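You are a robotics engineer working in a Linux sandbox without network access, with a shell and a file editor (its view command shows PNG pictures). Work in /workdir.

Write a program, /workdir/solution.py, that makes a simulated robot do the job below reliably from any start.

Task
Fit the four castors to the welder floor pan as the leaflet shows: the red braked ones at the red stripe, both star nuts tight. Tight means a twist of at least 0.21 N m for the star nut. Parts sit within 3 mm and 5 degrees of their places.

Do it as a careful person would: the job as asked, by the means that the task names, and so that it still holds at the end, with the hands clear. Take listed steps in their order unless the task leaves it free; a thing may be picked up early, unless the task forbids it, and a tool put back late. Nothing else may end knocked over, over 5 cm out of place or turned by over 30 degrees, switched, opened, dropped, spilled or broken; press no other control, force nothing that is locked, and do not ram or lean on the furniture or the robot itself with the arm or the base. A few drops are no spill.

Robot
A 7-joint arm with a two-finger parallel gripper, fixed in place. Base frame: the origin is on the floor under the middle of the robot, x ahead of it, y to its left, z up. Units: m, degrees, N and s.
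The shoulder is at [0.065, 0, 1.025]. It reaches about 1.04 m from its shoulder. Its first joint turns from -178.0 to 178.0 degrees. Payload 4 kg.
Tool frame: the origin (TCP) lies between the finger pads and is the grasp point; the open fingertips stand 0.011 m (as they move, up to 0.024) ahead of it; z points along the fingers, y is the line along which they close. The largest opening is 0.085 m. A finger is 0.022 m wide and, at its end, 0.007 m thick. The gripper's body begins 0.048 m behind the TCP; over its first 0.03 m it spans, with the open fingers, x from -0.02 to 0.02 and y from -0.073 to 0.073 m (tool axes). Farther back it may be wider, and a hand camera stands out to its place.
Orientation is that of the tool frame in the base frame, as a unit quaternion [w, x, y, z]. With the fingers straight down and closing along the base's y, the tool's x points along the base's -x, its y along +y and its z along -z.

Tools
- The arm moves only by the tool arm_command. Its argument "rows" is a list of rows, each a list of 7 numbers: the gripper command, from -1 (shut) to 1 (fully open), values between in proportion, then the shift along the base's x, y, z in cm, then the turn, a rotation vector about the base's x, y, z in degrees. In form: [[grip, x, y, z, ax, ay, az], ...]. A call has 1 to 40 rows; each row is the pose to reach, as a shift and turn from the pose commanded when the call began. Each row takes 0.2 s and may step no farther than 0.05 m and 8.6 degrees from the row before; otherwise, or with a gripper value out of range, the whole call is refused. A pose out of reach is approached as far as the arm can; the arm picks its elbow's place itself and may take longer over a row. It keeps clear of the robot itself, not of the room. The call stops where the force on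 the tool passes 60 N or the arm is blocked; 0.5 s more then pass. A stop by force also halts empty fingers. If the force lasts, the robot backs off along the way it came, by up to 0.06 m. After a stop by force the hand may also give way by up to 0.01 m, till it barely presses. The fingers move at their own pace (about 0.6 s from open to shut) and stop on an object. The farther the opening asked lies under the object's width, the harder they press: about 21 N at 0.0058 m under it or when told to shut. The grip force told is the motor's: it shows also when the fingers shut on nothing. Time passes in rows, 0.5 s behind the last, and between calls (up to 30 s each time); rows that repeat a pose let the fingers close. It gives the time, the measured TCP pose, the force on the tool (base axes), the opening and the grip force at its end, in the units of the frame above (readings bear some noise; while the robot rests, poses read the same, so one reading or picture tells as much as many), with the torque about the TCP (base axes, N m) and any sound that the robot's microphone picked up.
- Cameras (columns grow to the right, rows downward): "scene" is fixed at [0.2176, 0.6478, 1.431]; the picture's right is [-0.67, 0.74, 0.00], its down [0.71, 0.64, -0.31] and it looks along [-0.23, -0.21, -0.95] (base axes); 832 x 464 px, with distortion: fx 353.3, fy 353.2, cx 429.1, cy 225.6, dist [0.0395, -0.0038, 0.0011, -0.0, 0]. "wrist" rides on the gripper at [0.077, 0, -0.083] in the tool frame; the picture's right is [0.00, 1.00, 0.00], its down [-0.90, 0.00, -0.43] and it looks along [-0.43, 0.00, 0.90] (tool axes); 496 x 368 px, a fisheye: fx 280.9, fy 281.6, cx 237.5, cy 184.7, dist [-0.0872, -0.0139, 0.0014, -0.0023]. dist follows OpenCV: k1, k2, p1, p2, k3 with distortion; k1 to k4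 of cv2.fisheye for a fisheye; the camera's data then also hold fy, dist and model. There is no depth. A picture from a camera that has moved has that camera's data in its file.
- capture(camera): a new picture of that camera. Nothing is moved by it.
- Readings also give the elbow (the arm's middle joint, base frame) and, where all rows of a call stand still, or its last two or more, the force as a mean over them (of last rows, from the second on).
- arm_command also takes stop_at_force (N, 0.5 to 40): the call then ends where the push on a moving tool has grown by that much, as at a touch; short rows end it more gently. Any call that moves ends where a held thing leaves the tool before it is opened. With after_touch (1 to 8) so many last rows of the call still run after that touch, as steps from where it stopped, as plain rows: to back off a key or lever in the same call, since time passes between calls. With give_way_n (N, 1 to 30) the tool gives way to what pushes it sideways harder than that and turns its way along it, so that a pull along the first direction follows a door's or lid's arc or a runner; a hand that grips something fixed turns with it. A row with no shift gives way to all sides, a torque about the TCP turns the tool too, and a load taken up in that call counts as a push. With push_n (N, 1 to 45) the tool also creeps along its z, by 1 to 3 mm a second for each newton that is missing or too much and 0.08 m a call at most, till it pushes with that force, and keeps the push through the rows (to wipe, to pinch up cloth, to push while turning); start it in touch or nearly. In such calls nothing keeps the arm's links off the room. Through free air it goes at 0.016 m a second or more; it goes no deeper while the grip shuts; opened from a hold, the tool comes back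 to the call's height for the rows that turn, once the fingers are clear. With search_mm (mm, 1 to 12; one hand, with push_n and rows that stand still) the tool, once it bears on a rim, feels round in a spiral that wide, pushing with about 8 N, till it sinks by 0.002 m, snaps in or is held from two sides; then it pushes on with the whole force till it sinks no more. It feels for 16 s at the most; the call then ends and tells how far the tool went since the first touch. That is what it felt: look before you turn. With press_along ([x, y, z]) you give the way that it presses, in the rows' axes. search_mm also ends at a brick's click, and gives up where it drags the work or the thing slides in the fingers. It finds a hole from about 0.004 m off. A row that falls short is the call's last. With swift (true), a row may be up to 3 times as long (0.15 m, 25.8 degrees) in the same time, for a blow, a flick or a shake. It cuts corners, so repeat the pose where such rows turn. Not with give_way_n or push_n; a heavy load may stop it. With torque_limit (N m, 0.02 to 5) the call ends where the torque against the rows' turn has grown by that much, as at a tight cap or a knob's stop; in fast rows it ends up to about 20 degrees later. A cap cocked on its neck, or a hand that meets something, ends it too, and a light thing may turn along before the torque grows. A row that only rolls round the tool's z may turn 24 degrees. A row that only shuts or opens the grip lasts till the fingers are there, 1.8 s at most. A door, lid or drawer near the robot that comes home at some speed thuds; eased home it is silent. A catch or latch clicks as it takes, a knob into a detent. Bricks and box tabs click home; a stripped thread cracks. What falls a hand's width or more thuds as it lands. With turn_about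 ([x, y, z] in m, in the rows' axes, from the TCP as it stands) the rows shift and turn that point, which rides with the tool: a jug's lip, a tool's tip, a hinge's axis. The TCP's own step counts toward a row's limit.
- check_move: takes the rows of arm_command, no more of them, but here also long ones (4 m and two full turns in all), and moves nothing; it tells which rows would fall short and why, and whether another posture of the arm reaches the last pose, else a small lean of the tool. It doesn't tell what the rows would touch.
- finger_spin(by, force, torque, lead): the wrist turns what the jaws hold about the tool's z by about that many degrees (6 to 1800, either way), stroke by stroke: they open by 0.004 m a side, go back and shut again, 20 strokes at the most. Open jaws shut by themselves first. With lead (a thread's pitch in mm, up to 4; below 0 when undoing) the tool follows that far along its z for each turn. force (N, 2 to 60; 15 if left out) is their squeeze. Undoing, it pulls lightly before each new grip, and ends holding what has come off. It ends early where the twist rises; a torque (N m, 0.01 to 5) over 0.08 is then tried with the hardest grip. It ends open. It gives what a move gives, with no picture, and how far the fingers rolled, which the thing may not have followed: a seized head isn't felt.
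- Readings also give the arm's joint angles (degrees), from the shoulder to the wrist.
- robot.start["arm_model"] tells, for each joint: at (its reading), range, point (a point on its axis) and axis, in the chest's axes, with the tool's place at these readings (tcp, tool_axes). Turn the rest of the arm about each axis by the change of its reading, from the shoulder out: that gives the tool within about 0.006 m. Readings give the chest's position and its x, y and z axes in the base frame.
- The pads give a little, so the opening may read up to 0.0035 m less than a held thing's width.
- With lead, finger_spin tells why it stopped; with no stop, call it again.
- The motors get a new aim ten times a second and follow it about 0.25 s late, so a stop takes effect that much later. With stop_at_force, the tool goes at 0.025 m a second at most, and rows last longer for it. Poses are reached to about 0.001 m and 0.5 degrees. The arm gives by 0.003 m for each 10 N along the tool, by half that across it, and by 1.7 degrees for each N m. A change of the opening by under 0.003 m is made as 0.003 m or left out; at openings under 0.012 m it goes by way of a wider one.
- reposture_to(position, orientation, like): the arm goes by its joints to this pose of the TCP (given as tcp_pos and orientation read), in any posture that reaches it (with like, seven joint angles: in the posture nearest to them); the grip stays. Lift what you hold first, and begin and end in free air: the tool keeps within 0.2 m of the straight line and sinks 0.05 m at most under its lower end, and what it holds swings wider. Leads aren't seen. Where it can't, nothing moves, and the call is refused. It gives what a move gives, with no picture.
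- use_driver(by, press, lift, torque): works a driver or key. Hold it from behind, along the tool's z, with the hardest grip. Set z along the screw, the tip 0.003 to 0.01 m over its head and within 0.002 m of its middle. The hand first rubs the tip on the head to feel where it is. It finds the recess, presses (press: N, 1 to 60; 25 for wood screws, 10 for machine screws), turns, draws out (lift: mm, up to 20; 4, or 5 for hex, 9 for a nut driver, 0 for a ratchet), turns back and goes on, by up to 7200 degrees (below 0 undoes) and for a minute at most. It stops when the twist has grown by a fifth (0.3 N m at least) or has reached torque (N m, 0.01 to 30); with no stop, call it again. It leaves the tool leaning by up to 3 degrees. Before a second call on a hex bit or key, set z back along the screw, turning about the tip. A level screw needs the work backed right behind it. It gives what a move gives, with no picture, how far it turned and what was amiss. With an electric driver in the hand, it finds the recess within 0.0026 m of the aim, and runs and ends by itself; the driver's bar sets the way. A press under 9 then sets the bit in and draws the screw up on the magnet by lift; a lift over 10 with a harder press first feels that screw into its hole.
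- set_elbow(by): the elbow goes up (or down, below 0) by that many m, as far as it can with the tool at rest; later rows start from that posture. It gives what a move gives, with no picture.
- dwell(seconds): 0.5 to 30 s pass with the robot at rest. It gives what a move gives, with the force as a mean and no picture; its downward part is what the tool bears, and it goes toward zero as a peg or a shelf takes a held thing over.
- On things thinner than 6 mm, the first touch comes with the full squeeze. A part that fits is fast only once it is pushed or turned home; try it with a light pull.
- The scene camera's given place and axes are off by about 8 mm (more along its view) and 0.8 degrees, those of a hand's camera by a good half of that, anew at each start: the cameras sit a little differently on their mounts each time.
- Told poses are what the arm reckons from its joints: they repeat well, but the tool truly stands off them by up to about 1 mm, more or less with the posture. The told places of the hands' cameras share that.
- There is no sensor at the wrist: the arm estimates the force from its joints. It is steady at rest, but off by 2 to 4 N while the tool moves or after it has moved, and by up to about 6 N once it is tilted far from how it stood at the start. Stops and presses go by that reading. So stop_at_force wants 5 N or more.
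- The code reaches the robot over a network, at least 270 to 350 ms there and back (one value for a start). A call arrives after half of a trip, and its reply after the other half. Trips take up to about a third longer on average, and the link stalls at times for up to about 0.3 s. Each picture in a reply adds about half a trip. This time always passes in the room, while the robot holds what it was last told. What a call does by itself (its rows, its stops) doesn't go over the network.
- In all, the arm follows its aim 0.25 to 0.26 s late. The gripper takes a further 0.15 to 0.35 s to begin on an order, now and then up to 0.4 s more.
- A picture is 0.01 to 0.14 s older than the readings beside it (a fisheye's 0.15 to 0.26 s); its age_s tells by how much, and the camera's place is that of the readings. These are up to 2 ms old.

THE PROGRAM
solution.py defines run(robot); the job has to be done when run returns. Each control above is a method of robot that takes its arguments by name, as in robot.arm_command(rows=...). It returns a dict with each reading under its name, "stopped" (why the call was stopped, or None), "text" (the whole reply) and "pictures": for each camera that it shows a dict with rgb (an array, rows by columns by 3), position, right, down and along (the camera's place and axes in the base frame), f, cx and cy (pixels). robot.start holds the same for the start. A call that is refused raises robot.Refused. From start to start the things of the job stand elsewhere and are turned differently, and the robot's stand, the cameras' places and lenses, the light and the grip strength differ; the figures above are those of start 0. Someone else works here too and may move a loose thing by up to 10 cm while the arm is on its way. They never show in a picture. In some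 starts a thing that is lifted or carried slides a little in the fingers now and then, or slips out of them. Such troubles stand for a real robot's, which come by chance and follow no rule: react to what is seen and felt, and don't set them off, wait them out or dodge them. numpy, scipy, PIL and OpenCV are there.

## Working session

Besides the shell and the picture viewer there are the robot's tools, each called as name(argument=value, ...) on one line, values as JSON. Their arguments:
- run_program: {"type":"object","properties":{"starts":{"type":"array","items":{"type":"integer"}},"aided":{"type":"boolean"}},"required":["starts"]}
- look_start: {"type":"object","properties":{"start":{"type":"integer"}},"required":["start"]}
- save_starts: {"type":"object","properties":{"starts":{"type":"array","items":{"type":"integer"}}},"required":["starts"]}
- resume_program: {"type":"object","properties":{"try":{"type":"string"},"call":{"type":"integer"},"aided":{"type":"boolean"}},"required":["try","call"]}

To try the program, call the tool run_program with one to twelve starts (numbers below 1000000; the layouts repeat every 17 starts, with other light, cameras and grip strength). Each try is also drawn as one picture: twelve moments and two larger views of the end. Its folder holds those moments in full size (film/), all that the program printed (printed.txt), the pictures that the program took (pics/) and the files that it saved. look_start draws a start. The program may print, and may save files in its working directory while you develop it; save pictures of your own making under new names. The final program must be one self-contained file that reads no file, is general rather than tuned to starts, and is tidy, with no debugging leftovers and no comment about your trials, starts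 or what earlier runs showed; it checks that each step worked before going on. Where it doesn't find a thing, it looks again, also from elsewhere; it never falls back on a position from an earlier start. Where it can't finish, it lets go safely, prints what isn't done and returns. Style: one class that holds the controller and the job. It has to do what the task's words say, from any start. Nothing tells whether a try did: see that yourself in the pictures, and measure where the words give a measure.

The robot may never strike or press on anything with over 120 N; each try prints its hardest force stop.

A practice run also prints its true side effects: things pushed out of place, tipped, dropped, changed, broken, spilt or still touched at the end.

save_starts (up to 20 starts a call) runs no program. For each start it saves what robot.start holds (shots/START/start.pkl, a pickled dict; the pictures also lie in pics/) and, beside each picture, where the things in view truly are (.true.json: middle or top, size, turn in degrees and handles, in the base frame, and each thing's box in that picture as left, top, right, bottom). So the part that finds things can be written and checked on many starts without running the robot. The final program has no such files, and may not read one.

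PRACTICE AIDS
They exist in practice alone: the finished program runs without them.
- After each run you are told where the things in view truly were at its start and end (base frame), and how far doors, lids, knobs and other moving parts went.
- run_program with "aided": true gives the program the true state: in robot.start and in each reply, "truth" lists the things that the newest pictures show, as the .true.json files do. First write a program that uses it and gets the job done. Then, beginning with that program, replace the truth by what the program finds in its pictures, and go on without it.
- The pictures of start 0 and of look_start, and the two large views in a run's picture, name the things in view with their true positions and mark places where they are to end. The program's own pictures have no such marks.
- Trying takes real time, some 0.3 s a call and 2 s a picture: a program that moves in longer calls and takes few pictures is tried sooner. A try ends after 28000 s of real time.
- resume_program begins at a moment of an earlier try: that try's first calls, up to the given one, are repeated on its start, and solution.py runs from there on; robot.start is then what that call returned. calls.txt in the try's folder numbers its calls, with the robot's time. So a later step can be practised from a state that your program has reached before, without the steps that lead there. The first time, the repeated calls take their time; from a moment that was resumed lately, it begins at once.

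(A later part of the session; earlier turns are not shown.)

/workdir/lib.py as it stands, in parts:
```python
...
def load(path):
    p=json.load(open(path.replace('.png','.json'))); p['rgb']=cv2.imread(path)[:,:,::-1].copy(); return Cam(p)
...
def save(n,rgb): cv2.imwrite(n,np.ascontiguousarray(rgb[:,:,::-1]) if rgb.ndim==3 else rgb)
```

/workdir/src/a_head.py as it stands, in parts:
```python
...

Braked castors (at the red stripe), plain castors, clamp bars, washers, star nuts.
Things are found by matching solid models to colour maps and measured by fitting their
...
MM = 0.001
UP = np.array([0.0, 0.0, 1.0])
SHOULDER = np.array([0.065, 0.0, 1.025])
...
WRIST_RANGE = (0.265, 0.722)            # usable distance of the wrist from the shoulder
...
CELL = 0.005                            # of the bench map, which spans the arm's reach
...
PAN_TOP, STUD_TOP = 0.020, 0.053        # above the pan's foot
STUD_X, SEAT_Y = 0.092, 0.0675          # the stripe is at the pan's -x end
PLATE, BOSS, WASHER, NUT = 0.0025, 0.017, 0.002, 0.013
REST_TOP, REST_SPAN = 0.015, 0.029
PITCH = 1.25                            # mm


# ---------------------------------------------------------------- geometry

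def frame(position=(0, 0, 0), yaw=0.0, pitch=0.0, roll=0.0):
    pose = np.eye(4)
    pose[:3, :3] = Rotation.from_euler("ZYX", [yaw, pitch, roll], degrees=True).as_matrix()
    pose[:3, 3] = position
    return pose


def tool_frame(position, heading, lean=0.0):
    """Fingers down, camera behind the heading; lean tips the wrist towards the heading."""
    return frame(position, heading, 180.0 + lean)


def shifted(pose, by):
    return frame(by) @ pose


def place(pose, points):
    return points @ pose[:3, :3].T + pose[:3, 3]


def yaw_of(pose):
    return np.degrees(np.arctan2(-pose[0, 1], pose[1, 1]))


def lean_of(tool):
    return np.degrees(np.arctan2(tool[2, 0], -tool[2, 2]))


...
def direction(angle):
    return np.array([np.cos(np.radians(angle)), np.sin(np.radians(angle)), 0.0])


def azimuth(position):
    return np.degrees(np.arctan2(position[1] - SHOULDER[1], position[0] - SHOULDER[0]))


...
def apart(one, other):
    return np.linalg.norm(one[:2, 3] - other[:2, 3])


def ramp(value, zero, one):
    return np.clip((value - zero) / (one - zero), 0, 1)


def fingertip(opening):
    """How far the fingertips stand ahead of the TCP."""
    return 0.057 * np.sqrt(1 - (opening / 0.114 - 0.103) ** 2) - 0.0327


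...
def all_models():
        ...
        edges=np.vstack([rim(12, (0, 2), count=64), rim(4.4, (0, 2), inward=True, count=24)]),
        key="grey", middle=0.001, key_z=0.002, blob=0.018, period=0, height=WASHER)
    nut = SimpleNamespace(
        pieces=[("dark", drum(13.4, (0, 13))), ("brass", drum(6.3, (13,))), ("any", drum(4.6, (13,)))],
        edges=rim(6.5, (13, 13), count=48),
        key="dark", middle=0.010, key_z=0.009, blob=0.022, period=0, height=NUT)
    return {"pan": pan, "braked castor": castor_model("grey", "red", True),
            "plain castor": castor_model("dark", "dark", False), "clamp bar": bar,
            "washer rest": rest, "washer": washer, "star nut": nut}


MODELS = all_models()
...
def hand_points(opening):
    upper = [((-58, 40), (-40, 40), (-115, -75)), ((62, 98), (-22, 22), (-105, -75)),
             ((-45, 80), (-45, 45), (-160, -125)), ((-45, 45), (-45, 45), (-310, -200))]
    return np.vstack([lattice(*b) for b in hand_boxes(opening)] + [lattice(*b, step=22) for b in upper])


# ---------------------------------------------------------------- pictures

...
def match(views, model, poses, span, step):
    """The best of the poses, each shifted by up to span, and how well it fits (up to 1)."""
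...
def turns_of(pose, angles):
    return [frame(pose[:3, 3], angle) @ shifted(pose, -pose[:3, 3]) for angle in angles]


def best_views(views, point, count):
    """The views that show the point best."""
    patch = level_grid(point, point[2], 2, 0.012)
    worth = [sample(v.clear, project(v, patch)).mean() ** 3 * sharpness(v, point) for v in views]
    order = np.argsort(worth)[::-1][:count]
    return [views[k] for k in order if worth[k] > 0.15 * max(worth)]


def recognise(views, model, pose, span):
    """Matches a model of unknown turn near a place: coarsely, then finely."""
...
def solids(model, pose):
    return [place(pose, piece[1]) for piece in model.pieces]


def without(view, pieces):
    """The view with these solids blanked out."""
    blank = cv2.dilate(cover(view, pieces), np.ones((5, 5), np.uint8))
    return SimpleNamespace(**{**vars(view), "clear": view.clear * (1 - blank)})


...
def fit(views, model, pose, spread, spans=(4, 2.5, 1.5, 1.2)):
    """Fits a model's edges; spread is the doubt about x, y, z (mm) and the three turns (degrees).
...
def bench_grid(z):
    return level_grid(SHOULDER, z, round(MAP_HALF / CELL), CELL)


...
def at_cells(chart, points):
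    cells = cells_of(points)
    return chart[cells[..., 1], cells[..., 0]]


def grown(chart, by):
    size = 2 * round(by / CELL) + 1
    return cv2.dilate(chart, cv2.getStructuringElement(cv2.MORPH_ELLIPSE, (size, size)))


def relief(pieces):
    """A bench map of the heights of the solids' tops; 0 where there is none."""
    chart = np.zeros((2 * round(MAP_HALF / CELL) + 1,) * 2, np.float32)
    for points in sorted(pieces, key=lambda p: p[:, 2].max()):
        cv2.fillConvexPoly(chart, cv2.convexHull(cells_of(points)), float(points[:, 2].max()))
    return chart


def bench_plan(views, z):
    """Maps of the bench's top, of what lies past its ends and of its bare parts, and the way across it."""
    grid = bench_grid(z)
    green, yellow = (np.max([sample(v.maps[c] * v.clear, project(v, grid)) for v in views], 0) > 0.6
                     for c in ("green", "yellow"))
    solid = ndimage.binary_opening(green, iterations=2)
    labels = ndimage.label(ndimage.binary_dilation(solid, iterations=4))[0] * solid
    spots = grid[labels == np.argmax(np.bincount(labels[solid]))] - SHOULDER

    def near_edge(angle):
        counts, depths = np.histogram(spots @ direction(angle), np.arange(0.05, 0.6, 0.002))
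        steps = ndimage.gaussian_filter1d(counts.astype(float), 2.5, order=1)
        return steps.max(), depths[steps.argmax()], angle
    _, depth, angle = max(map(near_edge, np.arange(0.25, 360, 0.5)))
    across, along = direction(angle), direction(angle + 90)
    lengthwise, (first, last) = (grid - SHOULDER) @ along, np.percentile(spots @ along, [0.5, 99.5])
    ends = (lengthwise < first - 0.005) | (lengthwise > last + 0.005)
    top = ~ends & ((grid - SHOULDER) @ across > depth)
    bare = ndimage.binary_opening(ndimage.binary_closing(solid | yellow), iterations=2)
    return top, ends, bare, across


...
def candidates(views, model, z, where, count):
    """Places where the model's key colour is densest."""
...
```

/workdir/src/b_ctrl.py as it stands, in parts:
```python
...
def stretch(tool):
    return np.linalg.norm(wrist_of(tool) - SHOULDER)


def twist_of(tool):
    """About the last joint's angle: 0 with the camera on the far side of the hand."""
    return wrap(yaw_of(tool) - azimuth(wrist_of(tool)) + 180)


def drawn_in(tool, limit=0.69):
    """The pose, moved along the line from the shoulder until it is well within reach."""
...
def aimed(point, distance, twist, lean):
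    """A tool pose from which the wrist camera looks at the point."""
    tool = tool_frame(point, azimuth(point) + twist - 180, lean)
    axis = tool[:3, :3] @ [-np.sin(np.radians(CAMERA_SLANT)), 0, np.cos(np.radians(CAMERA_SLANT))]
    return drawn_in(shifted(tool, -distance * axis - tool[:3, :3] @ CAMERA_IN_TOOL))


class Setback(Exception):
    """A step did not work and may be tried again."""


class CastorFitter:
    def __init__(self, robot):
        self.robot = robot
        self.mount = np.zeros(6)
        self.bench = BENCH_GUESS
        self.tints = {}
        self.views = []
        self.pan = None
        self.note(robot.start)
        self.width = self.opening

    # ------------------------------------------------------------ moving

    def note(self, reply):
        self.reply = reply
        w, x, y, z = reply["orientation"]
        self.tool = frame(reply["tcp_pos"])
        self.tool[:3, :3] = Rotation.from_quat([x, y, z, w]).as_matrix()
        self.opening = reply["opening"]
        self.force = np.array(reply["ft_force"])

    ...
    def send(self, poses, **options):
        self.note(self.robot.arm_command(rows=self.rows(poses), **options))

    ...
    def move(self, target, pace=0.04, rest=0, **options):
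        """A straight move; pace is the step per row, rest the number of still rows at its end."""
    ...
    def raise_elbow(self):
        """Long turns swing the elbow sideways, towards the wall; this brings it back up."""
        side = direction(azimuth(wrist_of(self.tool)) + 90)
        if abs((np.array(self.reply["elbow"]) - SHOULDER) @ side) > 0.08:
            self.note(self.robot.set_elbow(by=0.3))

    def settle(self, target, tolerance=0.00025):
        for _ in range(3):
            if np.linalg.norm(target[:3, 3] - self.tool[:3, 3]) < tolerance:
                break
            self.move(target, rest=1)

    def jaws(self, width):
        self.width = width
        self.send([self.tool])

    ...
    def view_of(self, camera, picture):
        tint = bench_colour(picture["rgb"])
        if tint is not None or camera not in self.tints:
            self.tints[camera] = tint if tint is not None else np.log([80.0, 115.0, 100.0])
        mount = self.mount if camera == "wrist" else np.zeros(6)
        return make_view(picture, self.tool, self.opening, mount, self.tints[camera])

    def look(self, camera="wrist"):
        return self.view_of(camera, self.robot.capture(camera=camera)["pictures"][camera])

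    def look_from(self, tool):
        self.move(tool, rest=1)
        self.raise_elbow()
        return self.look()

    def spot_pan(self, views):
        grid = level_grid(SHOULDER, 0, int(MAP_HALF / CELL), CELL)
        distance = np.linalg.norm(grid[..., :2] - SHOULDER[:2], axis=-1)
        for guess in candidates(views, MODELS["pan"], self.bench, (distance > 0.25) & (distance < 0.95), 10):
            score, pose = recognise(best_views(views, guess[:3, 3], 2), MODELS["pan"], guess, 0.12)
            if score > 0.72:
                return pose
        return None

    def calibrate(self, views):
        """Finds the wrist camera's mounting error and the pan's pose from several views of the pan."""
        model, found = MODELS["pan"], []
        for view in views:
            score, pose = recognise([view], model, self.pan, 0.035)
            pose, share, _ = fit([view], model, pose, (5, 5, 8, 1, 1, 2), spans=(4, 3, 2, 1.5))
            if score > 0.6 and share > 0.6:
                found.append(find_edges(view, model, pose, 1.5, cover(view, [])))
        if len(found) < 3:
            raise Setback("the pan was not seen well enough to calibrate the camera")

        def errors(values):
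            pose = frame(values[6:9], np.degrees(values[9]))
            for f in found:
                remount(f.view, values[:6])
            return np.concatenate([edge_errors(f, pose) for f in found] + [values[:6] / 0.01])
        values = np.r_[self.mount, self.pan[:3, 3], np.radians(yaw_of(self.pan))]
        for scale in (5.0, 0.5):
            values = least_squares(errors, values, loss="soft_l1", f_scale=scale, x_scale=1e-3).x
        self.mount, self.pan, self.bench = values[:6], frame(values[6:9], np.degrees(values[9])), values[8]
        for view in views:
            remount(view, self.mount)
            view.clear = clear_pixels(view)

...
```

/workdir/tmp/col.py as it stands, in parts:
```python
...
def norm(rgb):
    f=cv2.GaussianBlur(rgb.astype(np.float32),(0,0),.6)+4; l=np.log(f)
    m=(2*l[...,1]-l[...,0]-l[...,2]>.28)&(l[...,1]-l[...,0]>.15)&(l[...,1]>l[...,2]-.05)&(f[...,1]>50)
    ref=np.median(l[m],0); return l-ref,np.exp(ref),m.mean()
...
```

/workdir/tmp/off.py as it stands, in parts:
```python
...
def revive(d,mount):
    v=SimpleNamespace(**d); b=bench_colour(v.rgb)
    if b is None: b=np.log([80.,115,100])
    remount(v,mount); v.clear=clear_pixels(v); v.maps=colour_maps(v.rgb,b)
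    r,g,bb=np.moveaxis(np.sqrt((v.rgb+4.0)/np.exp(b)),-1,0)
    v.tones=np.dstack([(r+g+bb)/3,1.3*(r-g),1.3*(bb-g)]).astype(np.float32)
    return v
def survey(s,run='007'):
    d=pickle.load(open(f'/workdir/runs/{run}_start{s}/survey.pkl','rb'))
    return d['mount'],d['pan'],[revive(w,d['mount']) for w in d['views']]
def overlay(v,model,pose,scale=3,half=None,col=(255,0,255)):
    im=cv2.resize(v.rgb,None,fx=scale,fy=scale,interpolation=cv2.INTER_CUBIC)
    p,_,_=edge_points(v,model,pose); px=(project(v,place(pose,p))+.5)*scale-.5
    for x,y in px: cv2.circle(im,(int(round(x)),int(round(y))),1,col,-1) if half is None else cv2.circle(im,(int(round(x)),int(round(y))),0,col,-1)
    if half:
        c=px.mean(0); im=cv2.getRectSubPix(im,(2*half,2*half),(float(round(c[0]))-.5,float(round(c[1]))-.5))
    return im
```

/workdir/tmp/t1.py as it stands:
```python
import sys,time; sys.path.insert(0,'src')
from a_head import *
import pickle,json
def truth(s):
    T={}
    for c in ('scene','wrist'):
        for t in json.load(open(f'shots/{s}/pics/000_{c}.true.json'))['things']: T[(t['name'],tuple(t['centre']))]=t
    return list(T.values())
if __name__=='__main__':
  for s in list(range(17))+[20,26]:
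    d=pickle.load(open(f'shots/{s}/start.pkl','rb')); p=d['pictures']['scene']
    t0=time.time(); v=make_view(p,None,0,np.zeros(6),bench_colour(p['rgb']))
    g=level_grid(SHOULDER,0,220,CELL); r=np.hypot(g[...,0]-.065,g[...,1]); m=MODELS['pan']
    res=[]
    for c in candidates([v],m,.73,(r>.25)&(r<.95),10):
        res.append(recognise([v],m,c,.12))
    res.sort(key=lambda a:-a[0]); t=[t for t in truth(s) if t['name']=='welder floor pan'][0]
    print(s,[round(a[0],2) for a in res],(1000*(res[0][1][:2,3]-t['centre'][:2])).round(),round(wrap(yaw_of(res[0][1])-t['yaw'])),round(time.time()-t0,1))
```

View /workdir/tmp/m.png

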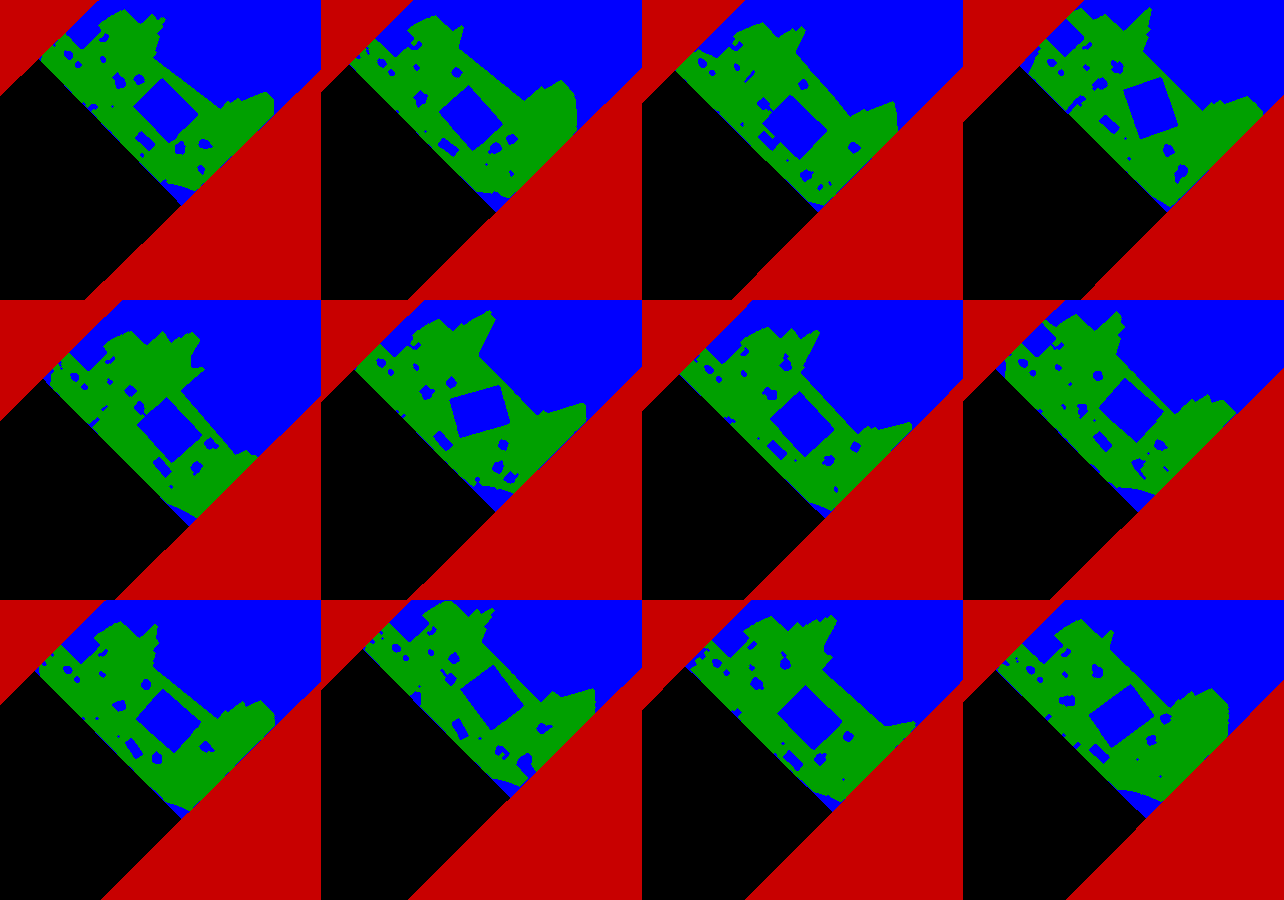

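```bash
cd /workdir && python - <<'EOF'
b=open('src/b_ctrl.py').read()
b=b.replace('''class Setback(Exception):''','''def swung(tool, position):
    """The pose taken to another place with the twist of the wrist unchanged."""
    return tool_frame(position, yaw_of(tool) + azimuth(position) - azimuth(tool[:3, 3]), lean_of(tool))


def at_height(pose, z):
    return shifted(pose, (z - pose[2, 3]) * UP)


def grips(name, underneath):
    """Ways to hold a part that has this much room under it, the least leaning first.

    The hand leans only about the line of closing, so that the pads stay flat on the part.
    A castor is held by its fork; held by its tread it swings, which will do for fetching it."""
    for lean in sorted(range(-45, 46, 5), key=abs):
        for heading in range(0, 360, 90 if name in CASTORS else 15):
            square = heading % 180 == 0
            if name in CASTORS:
                width, steady, cost = (0.030, True, 0) if square else (0.0497, False, 2)
                tool = tool_frame((0.008, 0, 0.0375) if square else (0.014, 0, 0.0445), heading, lean)
                tool = tool @ frame((0, 0, -0.0045))
            else:
                width, steady, cost = WIDTHS[name], True, 0.7 * (name == "clamp bar" and not square)
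                lowest = {"clamp bar": 0.002 if square else 0.0055, "star nut": 0.002,
                          "washer": max(-0.006, 0.0004 - underneath)}[name]
                aside = 0.005 * np.clip(lean / 20, -1, 1)
                tool = tool_frame((0, 0, lowest + (0.011 - abs(aside)) * np.sin(np.radians(abs(lean)))), heading, lean)
                tool = tool @ frame((aside, 0, -fingertip(width)))
            yield SimpleNamespace(tool=tool, width=width, steady=steady, cost=cost + (lean / 25) ** 2 + abs(lean) / 25)


def seats(name):
    """Where the two parts of a kind belong, in the pan's frame."""
    if name in CASTORS:
        x = -STUD_X if name == "braked castor" else STUD_X
        return [frame((x, side * SEAT_Y, PAN_TOP), side * 90) for side in (-1, 1)]
    z = PAN_TOP + PLATE + {"clamp bar": 0, "washer": BOSS, "star nut": BOSS + WASHER}[name]
    return [frame((side * STUD_X, 0, z), 90) for side in (-1, 1)]


def alike(name, pose):
    """Poses in which the part looks the same."""
    return turns_of(pose, yaw_of(pose) * 0 + np.arange(0, 360, MODELS[name].period or 15))


class Setback(Exception):''').replace('yaw_of(pose) * 0 + ','')
b=b.replace('''        self.pan = None
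''','''        self.pan = None
        self.loose, self.fitted, self.decoys = [], [], []
        self.held = None
        self.top = self.bare = self.strange = None
''')
i=b.index('    def spot_pan'); j=b.index('    def calibrate')
b=b[:i]+'''    def spot_pan(self, views):
        distance = np.linalg.norm(bench_grid(0)[..., :2] - SHOULDER[:2], axis=-1)
        for guess in candidates(views, MODELS["pan"], self.bench, (distance > 0.25) & (distance < 0.95), 10):
            score, pose = recognise(best_views(views, guess[:3, 3], 2), MODELS["pan"], guess, 0.12)
            if score > 0.72:
                return pose
        return None

'''+b[j:]
i=b.index('    def survey')
b=b[:i]
open('src/b_ctrl.py','w').write(b)
a=open('src/a_head.py').read()
a=a.replace('''PITCH = 1.25                            # mm
''','''PITCH = 1.25                            # mm

CASTORS = ("braked castor", "plain castor")
ORDER = CASTORS + ("clamp bar", "washer", "star nut")
WIDTHS = {"clamp bar": 0.026, "washer": 0.024, "star nut": 0.0275}
PLAY = 0.016                            # extra opening with which the fingers pass a part
HOVER = 0.055                           # height over a grasp from which the part is measured
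CRUISE = 0.10                           # least height over the bench of all that travels
''')
open('src/a_head.py','w').write(a)
EOF
cat > src/c_job.py <<'EOF'
    def survey(self):
        """Finds the pan, calibrates the camera on it, and maps the bench round it."""
        self.pan = self.spot_pan([self.view_of("scene", self.robot.start["pictures"]["scene"])])
        middle = self.pan[:3, 3]
        views = [self.look_from(aimed(middle, distance, twist, lean)) for distance, twist, lean in (
            (0.30, 130, 5), (0.24, 60, 0), (0.38, 0, 25), (0.20, 0, 25), (0.24, -60, 0), (0.30, -130, 5))]
        views += self.side_views()
        self.calibrate(views)
        self.take_stock(views)

    def side_views(self):
        middle = self.pan[:3, 3]
        outward, left = direction(azimuth(middle)), direction(azimuth(middle) + 90)
        return [self.look_from(aimed(middle + a * outward + b * left, 0.33, 0, 25))
                for a, b in ((-0.16, -0.18), (-0.08, 0.2))]

    def take_stock(self, views):
        """Finds the loose parts, and the heights of all else that stands on the bench."""
        self.top, ends, self.bare, across = bench_plan(views, self.bench)
        self.loose = []
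        for name in CASTORS + ("clamp bar", "washer rest", "star nut"):
            self.search(name, views, self.top)
        for rest in self.lying("washer rest"):
            self.loose += [SimpleNamespace(name="washer", pose=rest.pose @ frame((side * REST_SPAN, 0, REST_TOP)))
                           for side in (-1, 1)]
        strange = self.top & ~self.bare & (grown(relief(self.known()), 0.025) == 0)
        strange = ndimage.binary_opening(strange)
        behind, rise = strange, np.zeros(strange.shape)
        for step in range(30):
            behind = behind & ndimage.shift(strange, step * across[1::-1], order=0)
            rise += 2 * CELL * behind
        self.strange = np.where(ends, 2.0, strange * (self.bench + np.maximum(rise, 0.035))).astype(np.float32)

    def lying(self, name):
        return [part for part in self.loose if part.name == name]

    def known(self, but=None):
        """The solids of the pan and of the parts on and round it."""
        pieces = solids(MODELS["pan"], self.pan) + self.on_pan(but)
        return pieces + [s for part in self.loose if part is not but for s in solids(MODELS[part.name], part.pose)]

    def on_pan(self, but=None):
        return [s for part in self.fitted if part is not but for s in solids(MODELS[part.name], self.pan @ part.seat)]

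    def search(self, name, views, where):
        """Adds parts of this kind that the views show to the loose ones, up to the number missing."""
        model = MODELS[name]
        missing = (1 if name == "washer rest" else 2) - sum(part.name == name for part in self.loose + self.fitted)
        found = []
        for guess in candidates(views, model, self.bench, where & (relief(self.known()) == 0), 14):
            sure = [pose for score, pose in found if score > 0.62]
            if len(sure) >= missing:
                break
            if any(apart(guess, pose) < 0.4 * model.blob + 0.6 * model.height for pose in sure):
                continue
            seeing = best_views(views, guess[:3, 3] + model.middle * UP, 3)
            score, pose = recognise(seeing, model, guess, 0.03 if name in CASTORS else 0.016)
            taken = [p for _, p in found] + [part.pose for part in self.loose] + self.decoys
            if score > 0.45 and all(apart(pose, other) > 0.02 for other in taken):
                found.append((score, pose))
        found.sort(key=lambda entry: -entry[0])
        self.loose += [SimpleNamespace(name=name, pose=pose, score=score) for score, pose in found[:missing]]

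    def measure(self, view, part):
        """Measures a loose part from close by; False if it is not where it was."""
        model = MODELS[part.name]
        turns = np.arange(-12, 13, 3) if model.period else [0]
        score, pose = match([view], model, turns_of(part.pose, turns), 0.01, 0.001)
        pose, share, count = fit([view], model, pose, (2, 2, 0.02, 0.02, 0.02, 3 if model.period else 0.02))
        self.log("measure", view, part.name, pose, score, share, count, part.pose)
        if score < 0.5 or share < 0.5:
            return False
        part.pose = frame(pose[:3, 3], yaw_of(pose))
        return True

    def track_pan(self, view):
        """Measures the pan afresh, past the parts that hide it."""
        model = MODELS["pan"]
        hiding = self.on_pan() + (solids(MODELS[self.held.name], self.tool @ self.held.hold) if self.held else [])
        view = without(view, hiding)
        score, rough = match([view], model, turns_of(self.pan, (-2, 0, 2)), 0.012, 0.002)
        fits = [fit([view], model, start, (3, 3, 1.5, 0.15, 0.15, 1.5)) for start in (self.pan, rough)]
        pose, share, count = max(fits, key=lambda entry: entry[2])
        self.log("pan", view, "pan", pose, score, share, count, self.pan)
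        if share < 0.55 or count < 40:
            return False
        self.pan = frame(pose[:3, 3], yaw_of(pose))
        return True

    def track_hold(self, view):
        """Checks that the part is still held, and follows it if it has slid in the fingers."""
        part = self.held
        model, was = MODELS[part.name], self.tool @ part.hold
        if abs(self.opening - part.width) > 0.004:
            raise Setback(f"the {part.name} left the fingers")
        turn = 1 if model.period else 0.02
        fits = [fit([view], model, shifted(was, -drop * MM * UP), (0.7, 0.7, 0.02 + 0.7 * (drop > 0), 0.1, 0.1, turn),
                    spans=(2.5, 1.5, 1.2)) for drop in np.arange(0, 13, 1.5)]
        pose, share, count = max(fits, key=lambda entry: entry[2])
        if fits[0][2] > 0.85 * count:
            pose, share, count = fits[0]
        self.log("hold", view, part.name, pose, fits[0][1], share, count, was)
        part.hold = np.linalg.inv(self.tool) @ pose

    # ------------------------------------------------------------ planning

    def obstacles(self, but=None):
        """Height maps of all that the hand may meet, grown by more and more, each with a price."""
        heights = np.maximum(self.strange, relief(self.known(but)))
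        return [(grown(heights, by), price) for by, price in ((0, 40), (0.005, 3), (0.01, 1.2), (0.02, 0.4))]

    def awkwardness(self, tool, points, obstacles):
        """The cost of working at a pose: none in easy reach and free air, infinite out of reach."""
        reach, twist = stretch(shifted(tool, HOVER * UP)), abs(twist_of(tool))
        if reach > WRIST_RANGE[1] or stretch(tool) < WRIST_RANGE[0] or twist > 160:
            return np.inf
        points = place(tool, points)
        high = points[:, 2] - self.bench
        if high.min() < -0.001 or high[np.linalg.norm(points - tool[:3, 3], axis=1) > 0.07].min() < 0.02:
            return np.inf
        cost = 3 * ramp(twist, 50, 160) ** 2 + ramp(reach, 0.69, WRIST_RANGE[1])
        return cost + next((price for heights, price in obstacles if (points[:, 2] < at_cells(heights, points)).any()), 0)

    def plan(self, part, start, goals, obstacles, steady=True):
        """The cheapest way to take a part from the start to one of the goals."""
        best, shapes = SimpleNamespace(cost=30.0, grip=None), {}
        for grip in grips(part.name, start[2, 3] - self.bench):
            if grip.cost >= best.cost or (steady and not grip.steady):
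                continue
            if grip.width not in shapes:
                shapes[grip.width] = np.vstack([hand_points(grip.width), hand_points(grip.width + PLAY)])
            points = shapes[grip.width]
            cost = grip.cost + self.awkwardness(start @ grip.tool, points, obstacles)
            for goal in goals if cost < best.cost else []:
                total = cost + self.awkwardness(shifted(goal @ grip.tool, 0.007 * UP), points, obstacles)
                if total < best.cost:
                    best = SimpleNamespace(cost=total, grip=grip, goal=goal, part=part)
        return best

    def free_seats(self, name):
        taken = [part.seat for part in self.fitted if part.name == name]
        return [seat for seat in seats(name) if all(apart(seat, other) > 0.01 for other in taken)]

    def plan_fitting(self, part):
        """Straight to a free seat if the arm can do so at ease, else by way of a spot on the bench."""
        obstacles = self.obstacles(part)
        goals = [self.pan @ pose for seat in self.free_seats(part.name) for pose in alike(part.name, seat)]
        best = self.plan(part, part.pose, goals, obstacles)
        best.seat = np.linalg.inv(self.pan) @ best.goal if best.grip else None
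        if best.cost > 7:
            room = ndimage.distance_transform_edt(self.top & (obstacles[0][0] == 0)) * CELL
            grid = bench_grid(self.bench)
            reach = np.linalg.norm(grid[..., :2] - SHOULDER[:2], axis=-1)
            worth = np.minimum(room, 0.09) - 0.5 * np.maximum(np.abs(reach - 0.52) - 0.08, 0)
            spot = grid.reshape(-1, 3)[np.argmax(worth - 0.02 * np.linalg.norm(grid - part.pose[:3, 3], axis=-1))]
            for yaw in range(0, 360, 30):
                first = self.plan(part, part.pose, [frame(spot, yaw)], obstacles, steady=False)
                if first.cost + 2 < best.cost:
                    first.cost += 2 + self.plan(part, frame(spot, yaw), goals, obstacles).cost
                    first.seat = None
                    best = min(best, first, key=lambda way: way.cost)
        return best

    # ------------------------------------------------------------ handling

    def cruising(self, tool):
        """The pose raised until the hand and what it holds pass over all the parts."""
        points = place(tool, hand_points(self.opening))
        if self.held:
            points = np.vstack([points] + solids(MODELS[self.held.name], tool @ self.held.hold))
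        return drawn_in(shifted(tool, max(0, self.bench + CRUISE - points[:, 2].min()) * UP), WRIST_RANGE[1])

    def travel(self, target):
        """Goes to above the target at cruising height; long turns are made in the middle of the reach."""
        stops = [self.tool, target]
        if abs(twist_of(target) - twist_of(self.tool)) > 50:
            hub = SHOULDER + 0.5 * direction(azimuth(self.pan[:3, 3]))
            stops[1:1] = [swung(pose, np.r_[hub[:2], pose[2, 3]]) for pose in stops]
        for stop in map(self.cruising, stops):
            if not self.move(stop, pace=0.03):
                raise Setback("the arm did not get through")
            self.raise_elbow()

    def pick(self, part, grip):
        self.width = grip.width + PLAY
        above = shifted(part.pose @ grip.tool, HOVER * UP)
        self.travel(above)
        self.move(above, rest=2)
        if not self.measure(self.look(), part):
            raise Setback(f"the {part.name} is not where it was")
        target = part.pose @ grip.tool
        self.move(shifted(target, 0.04 * UP))
        if not self.move(target, pace=0.005, rest=1, stop_at_force=10):
            raise Setback(f"the fingers met something on the way to the {part.name}")
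        self.settle(target)
        self.jaws(0.0)
        self.send([self.tool] * 2)
        if abs(self.opening - grip.width) > 0.004:
            raise Setback(f"the fingers missed the {part.name}")
        view, model = self.look(), MODELS[part.name]
        pose, share, count = fit([view], model, part.pose, (1.5, 1.5, 0.02, 0.02, 0.02, 2 if model.period else 0.02))
        self.log("grasp", view, part.name, pose, self.opening, share, count, part.pose)
        part.hold, part.width = np.linalg.inv(self.tool) @ pose, self.opening
        self.loose.remove(part)
        self.held = part
        self.move(shifted(self.tool, 0.03 * UP), pace=0.01)

    def carrying_to(self, pose):
        """The tool pose that brings the held part to this pose."""
        tool = pose @ np.linalg.inv(self.held.hold)
        tool = tool_frame(tool[:3, 3], yaw_of(tool), lean_of(tool))
        return shifted(tool, pose[:3, 3] - (tool @ self.held.hold)[:3, 3])

    def height_over(self, pose):
        return (self.tool @ self.held.hold)[2, 3] - pose[2, 3]

    def let_go(self):
        self.jaws(self.opening + PLAY)
        self.send([self.tool])
        self.held = None
        self.move(shifted(self.tool, HOVER * UP), pace=0.015, rest=2)

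    def set_down(self, pose):
        part = self.held
        self.travel(self.carrying_to(pose))
        self.move(self.carrying_to(shifted(pose, 0.025 * UP)))
        self.move(self.carrying_to(shifted(pose, -0.001 * UP)), pace=0.002, stop_at_force=7)
        self.let_go()
        part.pose = pose
        self.loose.append(part)

    def put_on(self, seat):
        """Lines the held part up over its pins or stud and lowers it on to them."""
        part = self.held
        entry = 0.006 if part.name in CASTORS else STUD_TOP - seat[2, 3]
        self.travel(self.carrying_to(self.pan @ seat))
        for clearance in (None, 0.008):
            above = self.carrying_to(shifted(self.pan @ seat, (entry + clearance) * UP)) if clearance else self.tool
            self.move(above, pace=0.015, rest=2)
            view = self.look()
            self.track_hold(view)
            if not self.track_pan(view):
                raise Setback("the pan is not where it was")
        goal = self.pan @ seat
        above = self.carrying_to(shifted(goal, (entry + 0.002) * UP))
        self.move(above, pace=0.005, rest=1)
        self.settle(above, 0.00015)
        self.look()
        end = {"washer": 0.0065, "star nut": entry - 0.003}.get(part.name, -0.001)
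        self.move(self.carrying_to(shifted(goal, end * UP)), pace=0.001, stop_at_force=7)
        print(part.name, "down: height", round(self.height_over(goal) / MM, 1), self.reply["stopped"], self.force)
        self.look()
        if part.name == "star nut":
            self.tighten()
        self.let_go()
        self.look()
        part.seat = seat
        self.fitted.append(part)

    def tighten(self):
        for _ in range(3):
            self.note(self.robot.finger_spin(by=1800, lead=PITCH, torque=0.3))
            print(self.reply["text"])
            self.look()

    def fit_one(self, name):
        while True:
            way = min(map(self.plan_fitting, self.lying(name)), key=lambda way: way.cost)
            if way.grip is None:
                raise Setback(f"no {name} can be reached")
            print(name, "cost", round(way.cost, 1), "lean", round(lean_of(way.grip.tool)), "twists",
                  round(twist_of(way.part.pose @ way.grip.tool)), round(twist_of(way.goal @ way.grip.tool)),
                  "staged" * (way.seat is None))
            self.pick(way.part, way.grip)
            if way.seat is not None:
                return self.put_on(way.seat)
            self.set_down(way.goal)

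    def work(self):
        self.survey()
        for name in ORDER:
            for _ in range(2):
                self.fit_one(name)
EOF
cat > src/z_dev.py <<'EOF'


class Dev(CastorFitter):
    count = 0

    def log(self, what, view, name, pose, score, share, count, was):
        import pickle
        d = np.linalg.inv(was) @ pose
        d_world = (pose[:3, 3] - was[:3, 3]) / MM
        Dev.count += 1
        print(f"  {Dev.count} {what} {name[:6]} sc {score:.3f} sh {share:.2f} n {count} d {d_world.round(1)} {yaw_of(d):.1f}")
        pickle.dump(dict(what=what, name=name, pose=pose, was=was, mount=self.mount, pan=self.pan,
                         view={k: v for k, v in vars(view).items() if k not in ("maps", "tones", "clear")}),
                    open(f"v{Dev.count:03d}.pkl", "wb"))

    def take_stock(self, views):
        import pickle
        pickle.dump(dict(mount=self.mount, pan=self.pan, views=[{k: v for k, v in vars(w).items()
                    if k not in ("maps", "tones", "clear")} for w in views]), open("survey.pkl", "wb"))
        super().take_stock(views)
        print("stock", [(p.name[:6], round(getattr(p, "score", 0), 2)) for p in self.loose])


def run(robot):
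    try:
        Dev(robot).work()
    except Setback as problem:
        print("SETBACK", problem)
EOF
cat > build.sh <<'EOF'
cd /workdir && (cat src/a_head.py src/b_ctrl.py src/c_job.py src/${1:-z_dev}.py) > solution.py && python -c "import solution"
EOF
sh build.sh
cat > tmp/t6.py <<'EOF'
from off import *
import solution as S
for s in range(12):
    mount,pan,views=survey(s); T=truth(s)
    f=S.CastorFitter(SimpleNamespace(start=pickle.load(open(f'shots/{s}/start.pkl','rb')))); f.mount,f.pan,f.bench=mount,pan,pan[2,3]
    t0=time.time(); f.take_stock(views); out=[]
    for p in f.loose:
        if p.name=='washer': continue
        ok=[t for t in T if t['name']==p.name and np.hypot(*(p.pose[:2,3]-t['centre'][:2]))<.008]
        out.append('%s%s%.2f'%(p.name[0],'' if ok else '?',p.score))
    print(s,' '.join(out),'t%.0f'%(time.time()-t0),end=' | '); t0=time.time()
    for name in S.ORDER:
        for k in range(2):
            if not f.lying(name): print('MISSING',name,end=' '); continue
            w=min(map(f.plan_fitting,f.lying(name)),key=lambda w:w.cost)
            if w.grip is None: print('NONE',name,end=' '); break
            print('%s%.1f/%d%s'%(name[0],w.cost,round(lean_of(w.grip.tool)),'S' if w.seat is None else ''),end=' ')
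            if w.seat is None:
                w.part.pose=w.goal; w=f.plan_fitting(w.part)
            f.loose.remove(w.part); w.part.seat=w.seat; f.fitted.append(w.part)
    print('t%.0f'%(time.time()-t0))
EOF
python tmp/t6.py
```

```text
0 b0.75 b0.70 p0.70 p0.63 c0.64 c0.60 w0.79 s0.73 s0.60 t32 | b0.9/10 Traceback (most recent call last):
  File "/workdir/tmp/t6.py", line 20, in <module>
    f.loose.remove(w.part); w.part.seat=w.seat; f.fitted.append(w.part)
    ~~~~~~~~~~~~~~^^^^^^^^
ValueError: The truth value of an array with more than one element is ambiguous. Use a.any() or a.all()
```

```bash
cd /workdir && sed -i 's/        self.loose.remove(part)/        self.loose = [other for other in self.loose if other is not part]/' src/c_job.py && sed -i 's/f.loose.remove(w.part);/f.loose=[o for o in f.loose if o is not w.part];/' tmp/t6.py && sh build.sh && python tmp/t6.py
```

```text
0 b0.75 b0.70 p0.70 p0.63 c0.64 c0.60 w0.79 s0.73 s0.60 t31 | b0.9/10 b4.9/5S p0.3/5 p0.7/10 c1.2/0 c1.2/0 NONE washer s1.2/0 s1.2/0 t18
1 b0.78 b0.70 p0.72 p0.67 c0.70 c0.70 w?0.77 s0.69 s0.58 t21 | b0.0/0 b2.6/0 p0.0/0 p1.0/15 c1.6/0 c2.0/10 NONE washer s1.2/0 s1.2/0 t16
2 b0.72 b0.68 p0.76 p0.68 c0.77 c0.69 w0.80 s0.70 s0.67 t21 | b0.0/0 b0.0/0 p0.0/0 p1.3/15 c1.8/0 c3.8/10 NONE washer s1.2/0 s1.6/0 t15
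3 b0.76 b0.73 p0.72 p0.70 c0.73 c0.73 w0.76 s0.63 s0.63 t22 | b0.6/10 b4.2/30 p1.2/5 p6.0/20S c1.5/0 c7.2/-20S NONE washer s1.2/0 s2.3/15 t22
4 b0.79 b0.74 p0.73 p0.73 c0.72 c0.66 w0.79 s0.72 s0.59 t24 | b0.0/0 b2.1/0 p0.0/0 p0.4/0 c1.2/0 c2.1/-5 NONE washer s1.2/0 s1.2/0 t18
5 b0.72 b0.69 p0.74 p0.67 c0.74 c0.60 w0.57 s0.65 s0.55 t33 | b0.0/0 b0.9/0 p0.0/0 p2.2/15 c1.2/0 c4.1/25 NONE washer s1.2/0 s3.0/-15 t13
6 b0.78 b0.70 p0.77 p0.59 c0.73 c0.72 w0.79 s0.68 s0.55 t39 | b0.0/0 b0.5/0 p0.0/0 p2.3/25 c1.2/0 c2.3/0 NONE washer s1.2/0 s1.4/5 t14
7 b0.76 b0.70 p0.69 p0.63 c0.72 c0.69 w?0.79 s0.71 s0.64 t23 | b0.0/0 b0.9/10 p0.5/5 p0.7/10 c1.4/0 c1.6/0 NONE washer s1.2/0 s1.2/0 t16
8 b0.73 b0.71 p0.72 p0.70 c0.75 c0.74 w0.74 s0.63 s0.54 t20 | b0.1/0 b0.2/5 p0.1/0 p1.3/5 c1.2/0 c1.4/0 NONE washer s1.2/0 s1.6/0 t8
9 b0.77 b0.72 p0.75 p0.73 c0.80 c0.76 w0.80 s0.75 s0.75 t20 | b1.5/0 b3.0/25 p1.0/15 p3.9/35 c1.8/0 c5.0/10 NONE washer s1.0/10 s2.2/15 t10
10 b0.72 b0.66 p0.78 p0.64 c0.77 c0.63 w0.78 s0.66 s?0.47 t21 | b0.1/0 b0.4/5 p0.1/0 p2.6/30 c1.2/0 c1.9/0 NONE washer s1.2/0 NONE star nut t10
11 b0.76 b0.70 p0.69 p0.69 c0.79 c0.66 w0.79 s0.72 s0.50 t24 | b0.5/0 b1.0/10 p0.6/10 p5.1/15S c1.2/0 c1.4/0 NONE washer s1.2/0 s1.4/0 t17
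```

```bash
cd /workdir && python - <<'EOF'
a=open('src/a_head.py').read()
a=a.replace('''    for points in sorted(pieces, key=lambda p: p[:, 2].max()):
''','''    for points in sorted((p for p in pieces if np.ptp(p[:, 2]) > 1e-6), key=lambda p: p[:, 2].max()):
''')
a=a.replace("top = ~ends & ((grid - SHOULDER) @ across > depth)","top = ~ends & ((grid - SHOULDER) @ across > depth - 0.005)")
open('src/a_head.py','w').write(a)
EOF
sh build.sh
```

```text
(no output)
```

run_program(starts=[1])

```text
start 1: the program ran to its end; ended at 502 s after 280 calls; force stops 0; side effects: none; picture: runs/008_start1/film.png
truly, at the start (base frame, m): welder floor pan middle [0.311, 0.513, 0.756], turned -49.0 degrees; braked castor middle [0.438, 0.366, 0.732], turned -150.0 degrees; braked castor middle [0.068, 0.612, 0.732], turned -106.0 degrees; clamp bar middle [0.169, 0.707, 0.739], turned 52.0 degrees; wide washer middle [0.179, 0.387, 0.746], turned -36.0 degrees; plain castor middle [0.242, 0.741, 0.732], turned -124.0 degrees; plain castor middle [0.514, 0.407, 0.732], turned 20.0 degrees; clamp bar middle [0.441, 0.194, 0.739], turned 179.0 degrees; wide washer middle [0.225, 0.353, 0.746], turned -36.0 degrees; star nut middle [0.083, 0.443, 0.736], turned 51.0 degrees; star nut middle [0.388, 0.28, 0.736], turned -24.0 degrees; braked castor wheel middle [0.426, 0.359, 0.771], turned to -0.0 degrees (shut 0.0, open 360.0); braked castor pedal middle [0.408, 0.349, 0.742], turned to -0.0 degrees (shut 0.0, open 24.0); braked castor fork middle [0.434, 0.363, 0.752], turned to 0.0 degrees (shut 0.0, open 360.0); plain castor wheel middle [0.528, 0.412, 0.771], turned to -0.0 degrees (shut 0.0, open 360.0); plain castor fork middle [0.519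, 0.409, 0.752], turned to 0.0 degrees (shut 0.0, open 360.0)
truly, at the end (base frame, m): welder floor pan middle [0.311, 0.513, 0.756], turned -49.0 degrees; braked castor middle [0.202, 0.537, 0.752], turned -139.0 degrees; braked castor middle [0.301, 0.624, 0.752], turned 41.0 degrees; clamp bar middle [0.371, 0.445, 0.761], turned -49.0 degrees; wide washer middle [0.372, 0.443, 0.78], turned -99.0 degrees; plain castor middle [0.321, 0.402, 0.752], turned -138.0 degrees; plain castor middle [0.42, 0.489, 0.752], turned 42.0 degrees; clamp bar middle [0.252, 0.581, 0.761], turned 134.0 degrees; wide washer middle [0.252, 0.582, 0.781], turned -19.0 degrees; star nut middle [0.083, 0.443, 0.736], turned 51.0 degrees; star nut middle [0.388, 0.28, 0.736], turned -24.0 degrees; plain castor wheel middle [0.311, 0.393, 0.791], turned to -0.5 degrees (shut 0.0, open 360.0); plain castor fork middle [0.317, 0.399, 0.772], turned to 0.3 degrees (shut 0.0, open 360.0); washer rest middle [0.202, 0.37, 0.737], turned -36.0 degrees; plain castor fork middle [0.424, 0.492, 0.772], turned to -0.3 degrees (shut 0.0, open 360.0); plain castor wheel middle [0.431, 0.498, 0.791], turned to -0.9 degrees (shut 0.0, open 360.0)
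truly, parts that move: braked castor wheel turns from 0 (shut) to 360 (open) degrees: -0 at the start, -0 to 0.5 on the way, 0.3 at the end; braked castor pedal turns from 0 (shut) to 24 (open) degrees: -0 at the start, -0 to -0 on the way, -0 at the end; braked castor fork turns from 0 (shut) to 360 (open) degrees: 0 at the start, -2 to 0.1 on the way, -2 at the end; plain castor wheel turns from 0 (shut) to 360 (open) degrees: -0 at the start, -0.9 to -0 on the way, -0.5 at the end; plain castor fork turns from 0 (shut) to 360 (open) degrees: 0 at the start, -1.2 to 0.3 on the way, 0.3 at the end; braked castor wheel turns from 0 (shut) to 360 (open) degrees: -0 at the start, -0 to -0 on the way, -0 at the end; braked castor fork turns from 0 (shut) to 360 (open) degrees: 0 at the start, 0 to 0 on the way, 0 at the end; braked castor wheel turns from 0 (shut) to 360 (open) degrees: -0 at the start, -0 to -0 on the way, -0 at the end
pose now lies on the row's line, as far along as the tool got [ 1.1 -0.1 -0.2]
clamp bar cost 1.6 lean 0 twists 63 -31 
  25 measure clamp  sc 0.856 sh 0.60 n 124 d [-0.   0.6  0. ] -0.8
  26 grasp clamp  sc 0.026 sh 0.57 n 88 d [-0.5  0.1  0. ] -0.3
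  27 hold clamp  sc 0.708 sh 0.71 n 109 d [-0.2 -0.7  0. ] -0.2
  28 pan pan sc 0.832 sh 0.92 n 267 d [0.2 0.1 0.2] 0.0
  29 hold clamp  sc 0.645 sh 0.65 n 100 d [ 0.2  0.  -0. ] 0.3
  30 pan pan sc 0.831 sh 0.95 n 244 d [-0.2 -0.  -0.2] -0.0
clamp bar down: height 28.9 stopped in row 9: the force on the tool changed by as much as was asked; the commanded pose now lies on the row's line, as far along as the tool got [-0.4  0.6 -0.5]
clamp bar cost 1.9 lean 10 twists 64 -16 
  31 measure clamp  sc 0.763 sh 0.71 n 147 d [-0.4  0.6  0. ] 0.4
  32 grasp clamp  sc 0.026 sh 0.53 n 88 d [-0.5 -0.8  0. ] 0.3
  33 hold clamp  sc 0.752 sh 0.75 n 109 d [-0.7 -1.3  0. ] -0.2
  34 pan pan sc 0.739 sh 0.94 n 246 d [0.1 0.5 0. ] -0.0
  35 hold clamp  sc 0.643 sh 0.64 n 99 d [0.2 0.3 0. ] 0.2
  36 pan pan sc 0.714 sh 0.95 n 231 d [-0.2 -0.1 -0.1] -0.0
clamp bar down: height -0.4 None [-1.9  0.9  0.9]
washer cost 4.2 lean 0 twists -26 -31 
  37 measure washer sc 0.815 sh 0.70 n 62 d [-0.7  0.5  0. ] 0.0
  38 grasp washer sc 0.023 sh 0.59 n 35 d [-0.  -0.5 -0. ] -0.0
  39 hold washer sc 0.655 sh 0.66 n 38 d [-0.1 -0.2  0. ] -0.0
  40 pan pan sc 0.807 sh 0.94 n 268 d [ 0.2 -0.   0.2] 0.0
  41 hold washer sc 0.661 sh 0.66 n 39 d [0.1 0.1 0. ] -0.0
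  42 pan pan sc 0.703 sh 0.92 n 231 d [ 0.1 -0.2  0.1] 0.0
washer down: height 13.0 stopped in row 9: the force on the tool changed by as much as was asked; the commanded pose now lies on the row's line, as far along as the tool got [ 0.3  1.5 -0.3]
washer cost 4.2 lean 0 twists -20 -44 
  43 measure washer sc 0.788 sh 0.76 n 67 d [-0.4  0.5 -0. ] 0.0
  44 grasp washer sc 0.024 sh 0.48 n 29 d [-0.4  0.2 -0. ] 0.0
  45 hold washer sc 0.803 sh 0.80 n 49 d [ 0.2 -0.6  0. ] -0.0
  46 pan pan sc 0.682 sh 0.97 n 211 d [-0.1  0.2 -0.1] -0.0
  47 hold washer sc 0.667 sh 0.67 n 40 d [ 0.  -0.1  0. ] -0.0
  48 pan pan sc 0.540 sh 0.98 n 161 d [ 0.  -0.3  0.3] -0.1
washer down: height 12.5 stopped in row 9: the force on the tool changed by as much as was asked; the commanded pose now lies on the row's line, as far along as the tool got [ 0.2  0.  -0.7]
star nut cost 1.2 lean 0 twists -41 -31 
  49 measure star n sc 0.627 sh 0.23 n 11 d [ 2.3 -1.1 -0. ] 0.0
SETBACK the star nut is not where it was
```

```bash
cd /workdir && head -34 runs/008_start1/printed.txt | cut -c1-110; cat > tmp/show.py <<'EOF'
from off import *
import glob
def getv(run,n):
    d=pickle.load(open(glob.glob(f'/workdir/runs/{run}*/v{n:03d}.pkl')[0],'rb')); d['v']=revive(d['view'],d['mount']); return SimpleNamespace(**d)
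if __name__=='__main__':
    run=sys.argv[1]; sc=int(sys.argv[2]); ims=[]
    for n in map(int,sys.argv[3:]):
        d=getv(run,n); im=overlay(d.v,MODELS[d.name],d.pose,sc,190); cv2.putText(im,f'{n} {d.what}',(3,14),0,.5,(255,255,0),1); ims.append(im)
    save('/workdir/tmp/m.png',tile(ims,4))
EOF
python tmp/show.py 008_start1 4 25 26 27 29 37 38 39 41 49 44 45 47
```

```text
stock [('braked', 0.75), ('braked', 0.69), ('plain ', 0.69), ('plain ', 0.68), ('clamp ', 0.7), ('clamp ', 0.7
braked castor cost 0.0 lean 0 twists -15 -35 
  1 measure braked sc 0.813 sh 0.80 n 133 d [-0.2  0.6  0. ] 0.1
  2 grasp braked sc 0.030 sh 0.84 n 92 d [-0.2  0.2 -0. ] 0.0
  3 hold braked sc 0.679 sh 0.68 n 74 d [-0.4 -0.1 -0. ] -0.5
  4 pan pan sc 0.873 sh 0.95 n 265 d [ 0.5 -0.3  0.1] -0.1
  5 hold braked sc 0.791 sh 0.79 n 87 d [0.8 0.8 0. ] 0.5
  6 pan pan sc 0.853 sh 0.96 n 236 d [-0.1  0.  -0.1] -0.0
braked castor down: height 3.4 stopped in row 9: the force on the tool changed by as much as was asked; the co
braked castor cost 2.6 lean 0 twists -16 152 
  7 measure braked sc 0.810 sh 0.82 n 136 d [ 0.4  0.1 -0. ] -0.1
  8 grasp braked sc 0.030 sh 0.80 n 86 d [-0.7 -0.3 -0. ] -0.4
  9 hold braked sc 0.606 sh 0.61 n 66 d [-1.2  0.1 -0. ] 0.4
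  10 pan pan sc 0.869 sh 0.96 n 273 d [-0.7  0.3  0.4] 0.1
  11 hold braked sc 0.766 sh 0.77 n 85 d [-1.  -0.6 -0. ] 0.2
  12 pan pan sc 0.839 sh 0.97 n 239 d [-0.3  0.4 -0.2] -0.0
braked castor down: height 4.9 stopped in row 10: the force on the tool changed by as much as was asked; the c
plain castor cost 0.0 lean 0 twists -24 -12 
  13 measure plain  sc 0.659 sh 0.53 n 79 d [-1.   0.3 -0. ] 1.1
  14 grasp plain  sc 0.030 sh 0.55 n 45 d [ 0.2 -1.  -0. ] 0.9
  15 hold plain  sc 0.744 sh 0.74 n 61 d [-0.2  0.1 -0. ] 0.4
  16 pan pan sc 0.641 sh 0.94 n 169 d [ 0.3 -0.2  0.2] -0.0
  17 hold plain  sc 0.671 sh 0.81 n 67 d [-0.1  0.  -1.1] -0.1
  18 pan pan sc 0.485 sh 0.93 n 115 d [ 0.1 -0.  -0. ] 0.0
plain castor down: height 4.5 stopped in row 9: the force on the tool changed by as much as was asked; the com
plain castor cost 1.0 lean 15 twists -19 -20 
  19 measure plain  sc 0.717 sh 0.62 n 101 d [ 0.   0.5 -0. ] -4.4
  20 grasp plain  sc 0.030 sh 0.64 n 61 d [ 0.6 -0.1 -0. ] 0.2
  21 hold plain  sc 0.608 sh 0.84 n 81 d [ 0.2 -0.2 -2.9] -0.5
  22 pan pan sc 0.843 sh 0.93 n 300 d [ 0.1 -0.1 -0.4] -0.0
  23 hold plain  sc 0.485 sh 0.48 n 47 d [-0.2 -0.3 -0. ] 0.3
  24 pan pan sc 0.821 sh 0.94 n 250 d [ 0.  -0.4  0.3] -0.0
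plain castor down: height 1.3 stopped in row 10: the force on the tool changed by as much as was asked; the co
clamp bar cost 1.6 lean 0 twists 63 -31 
```

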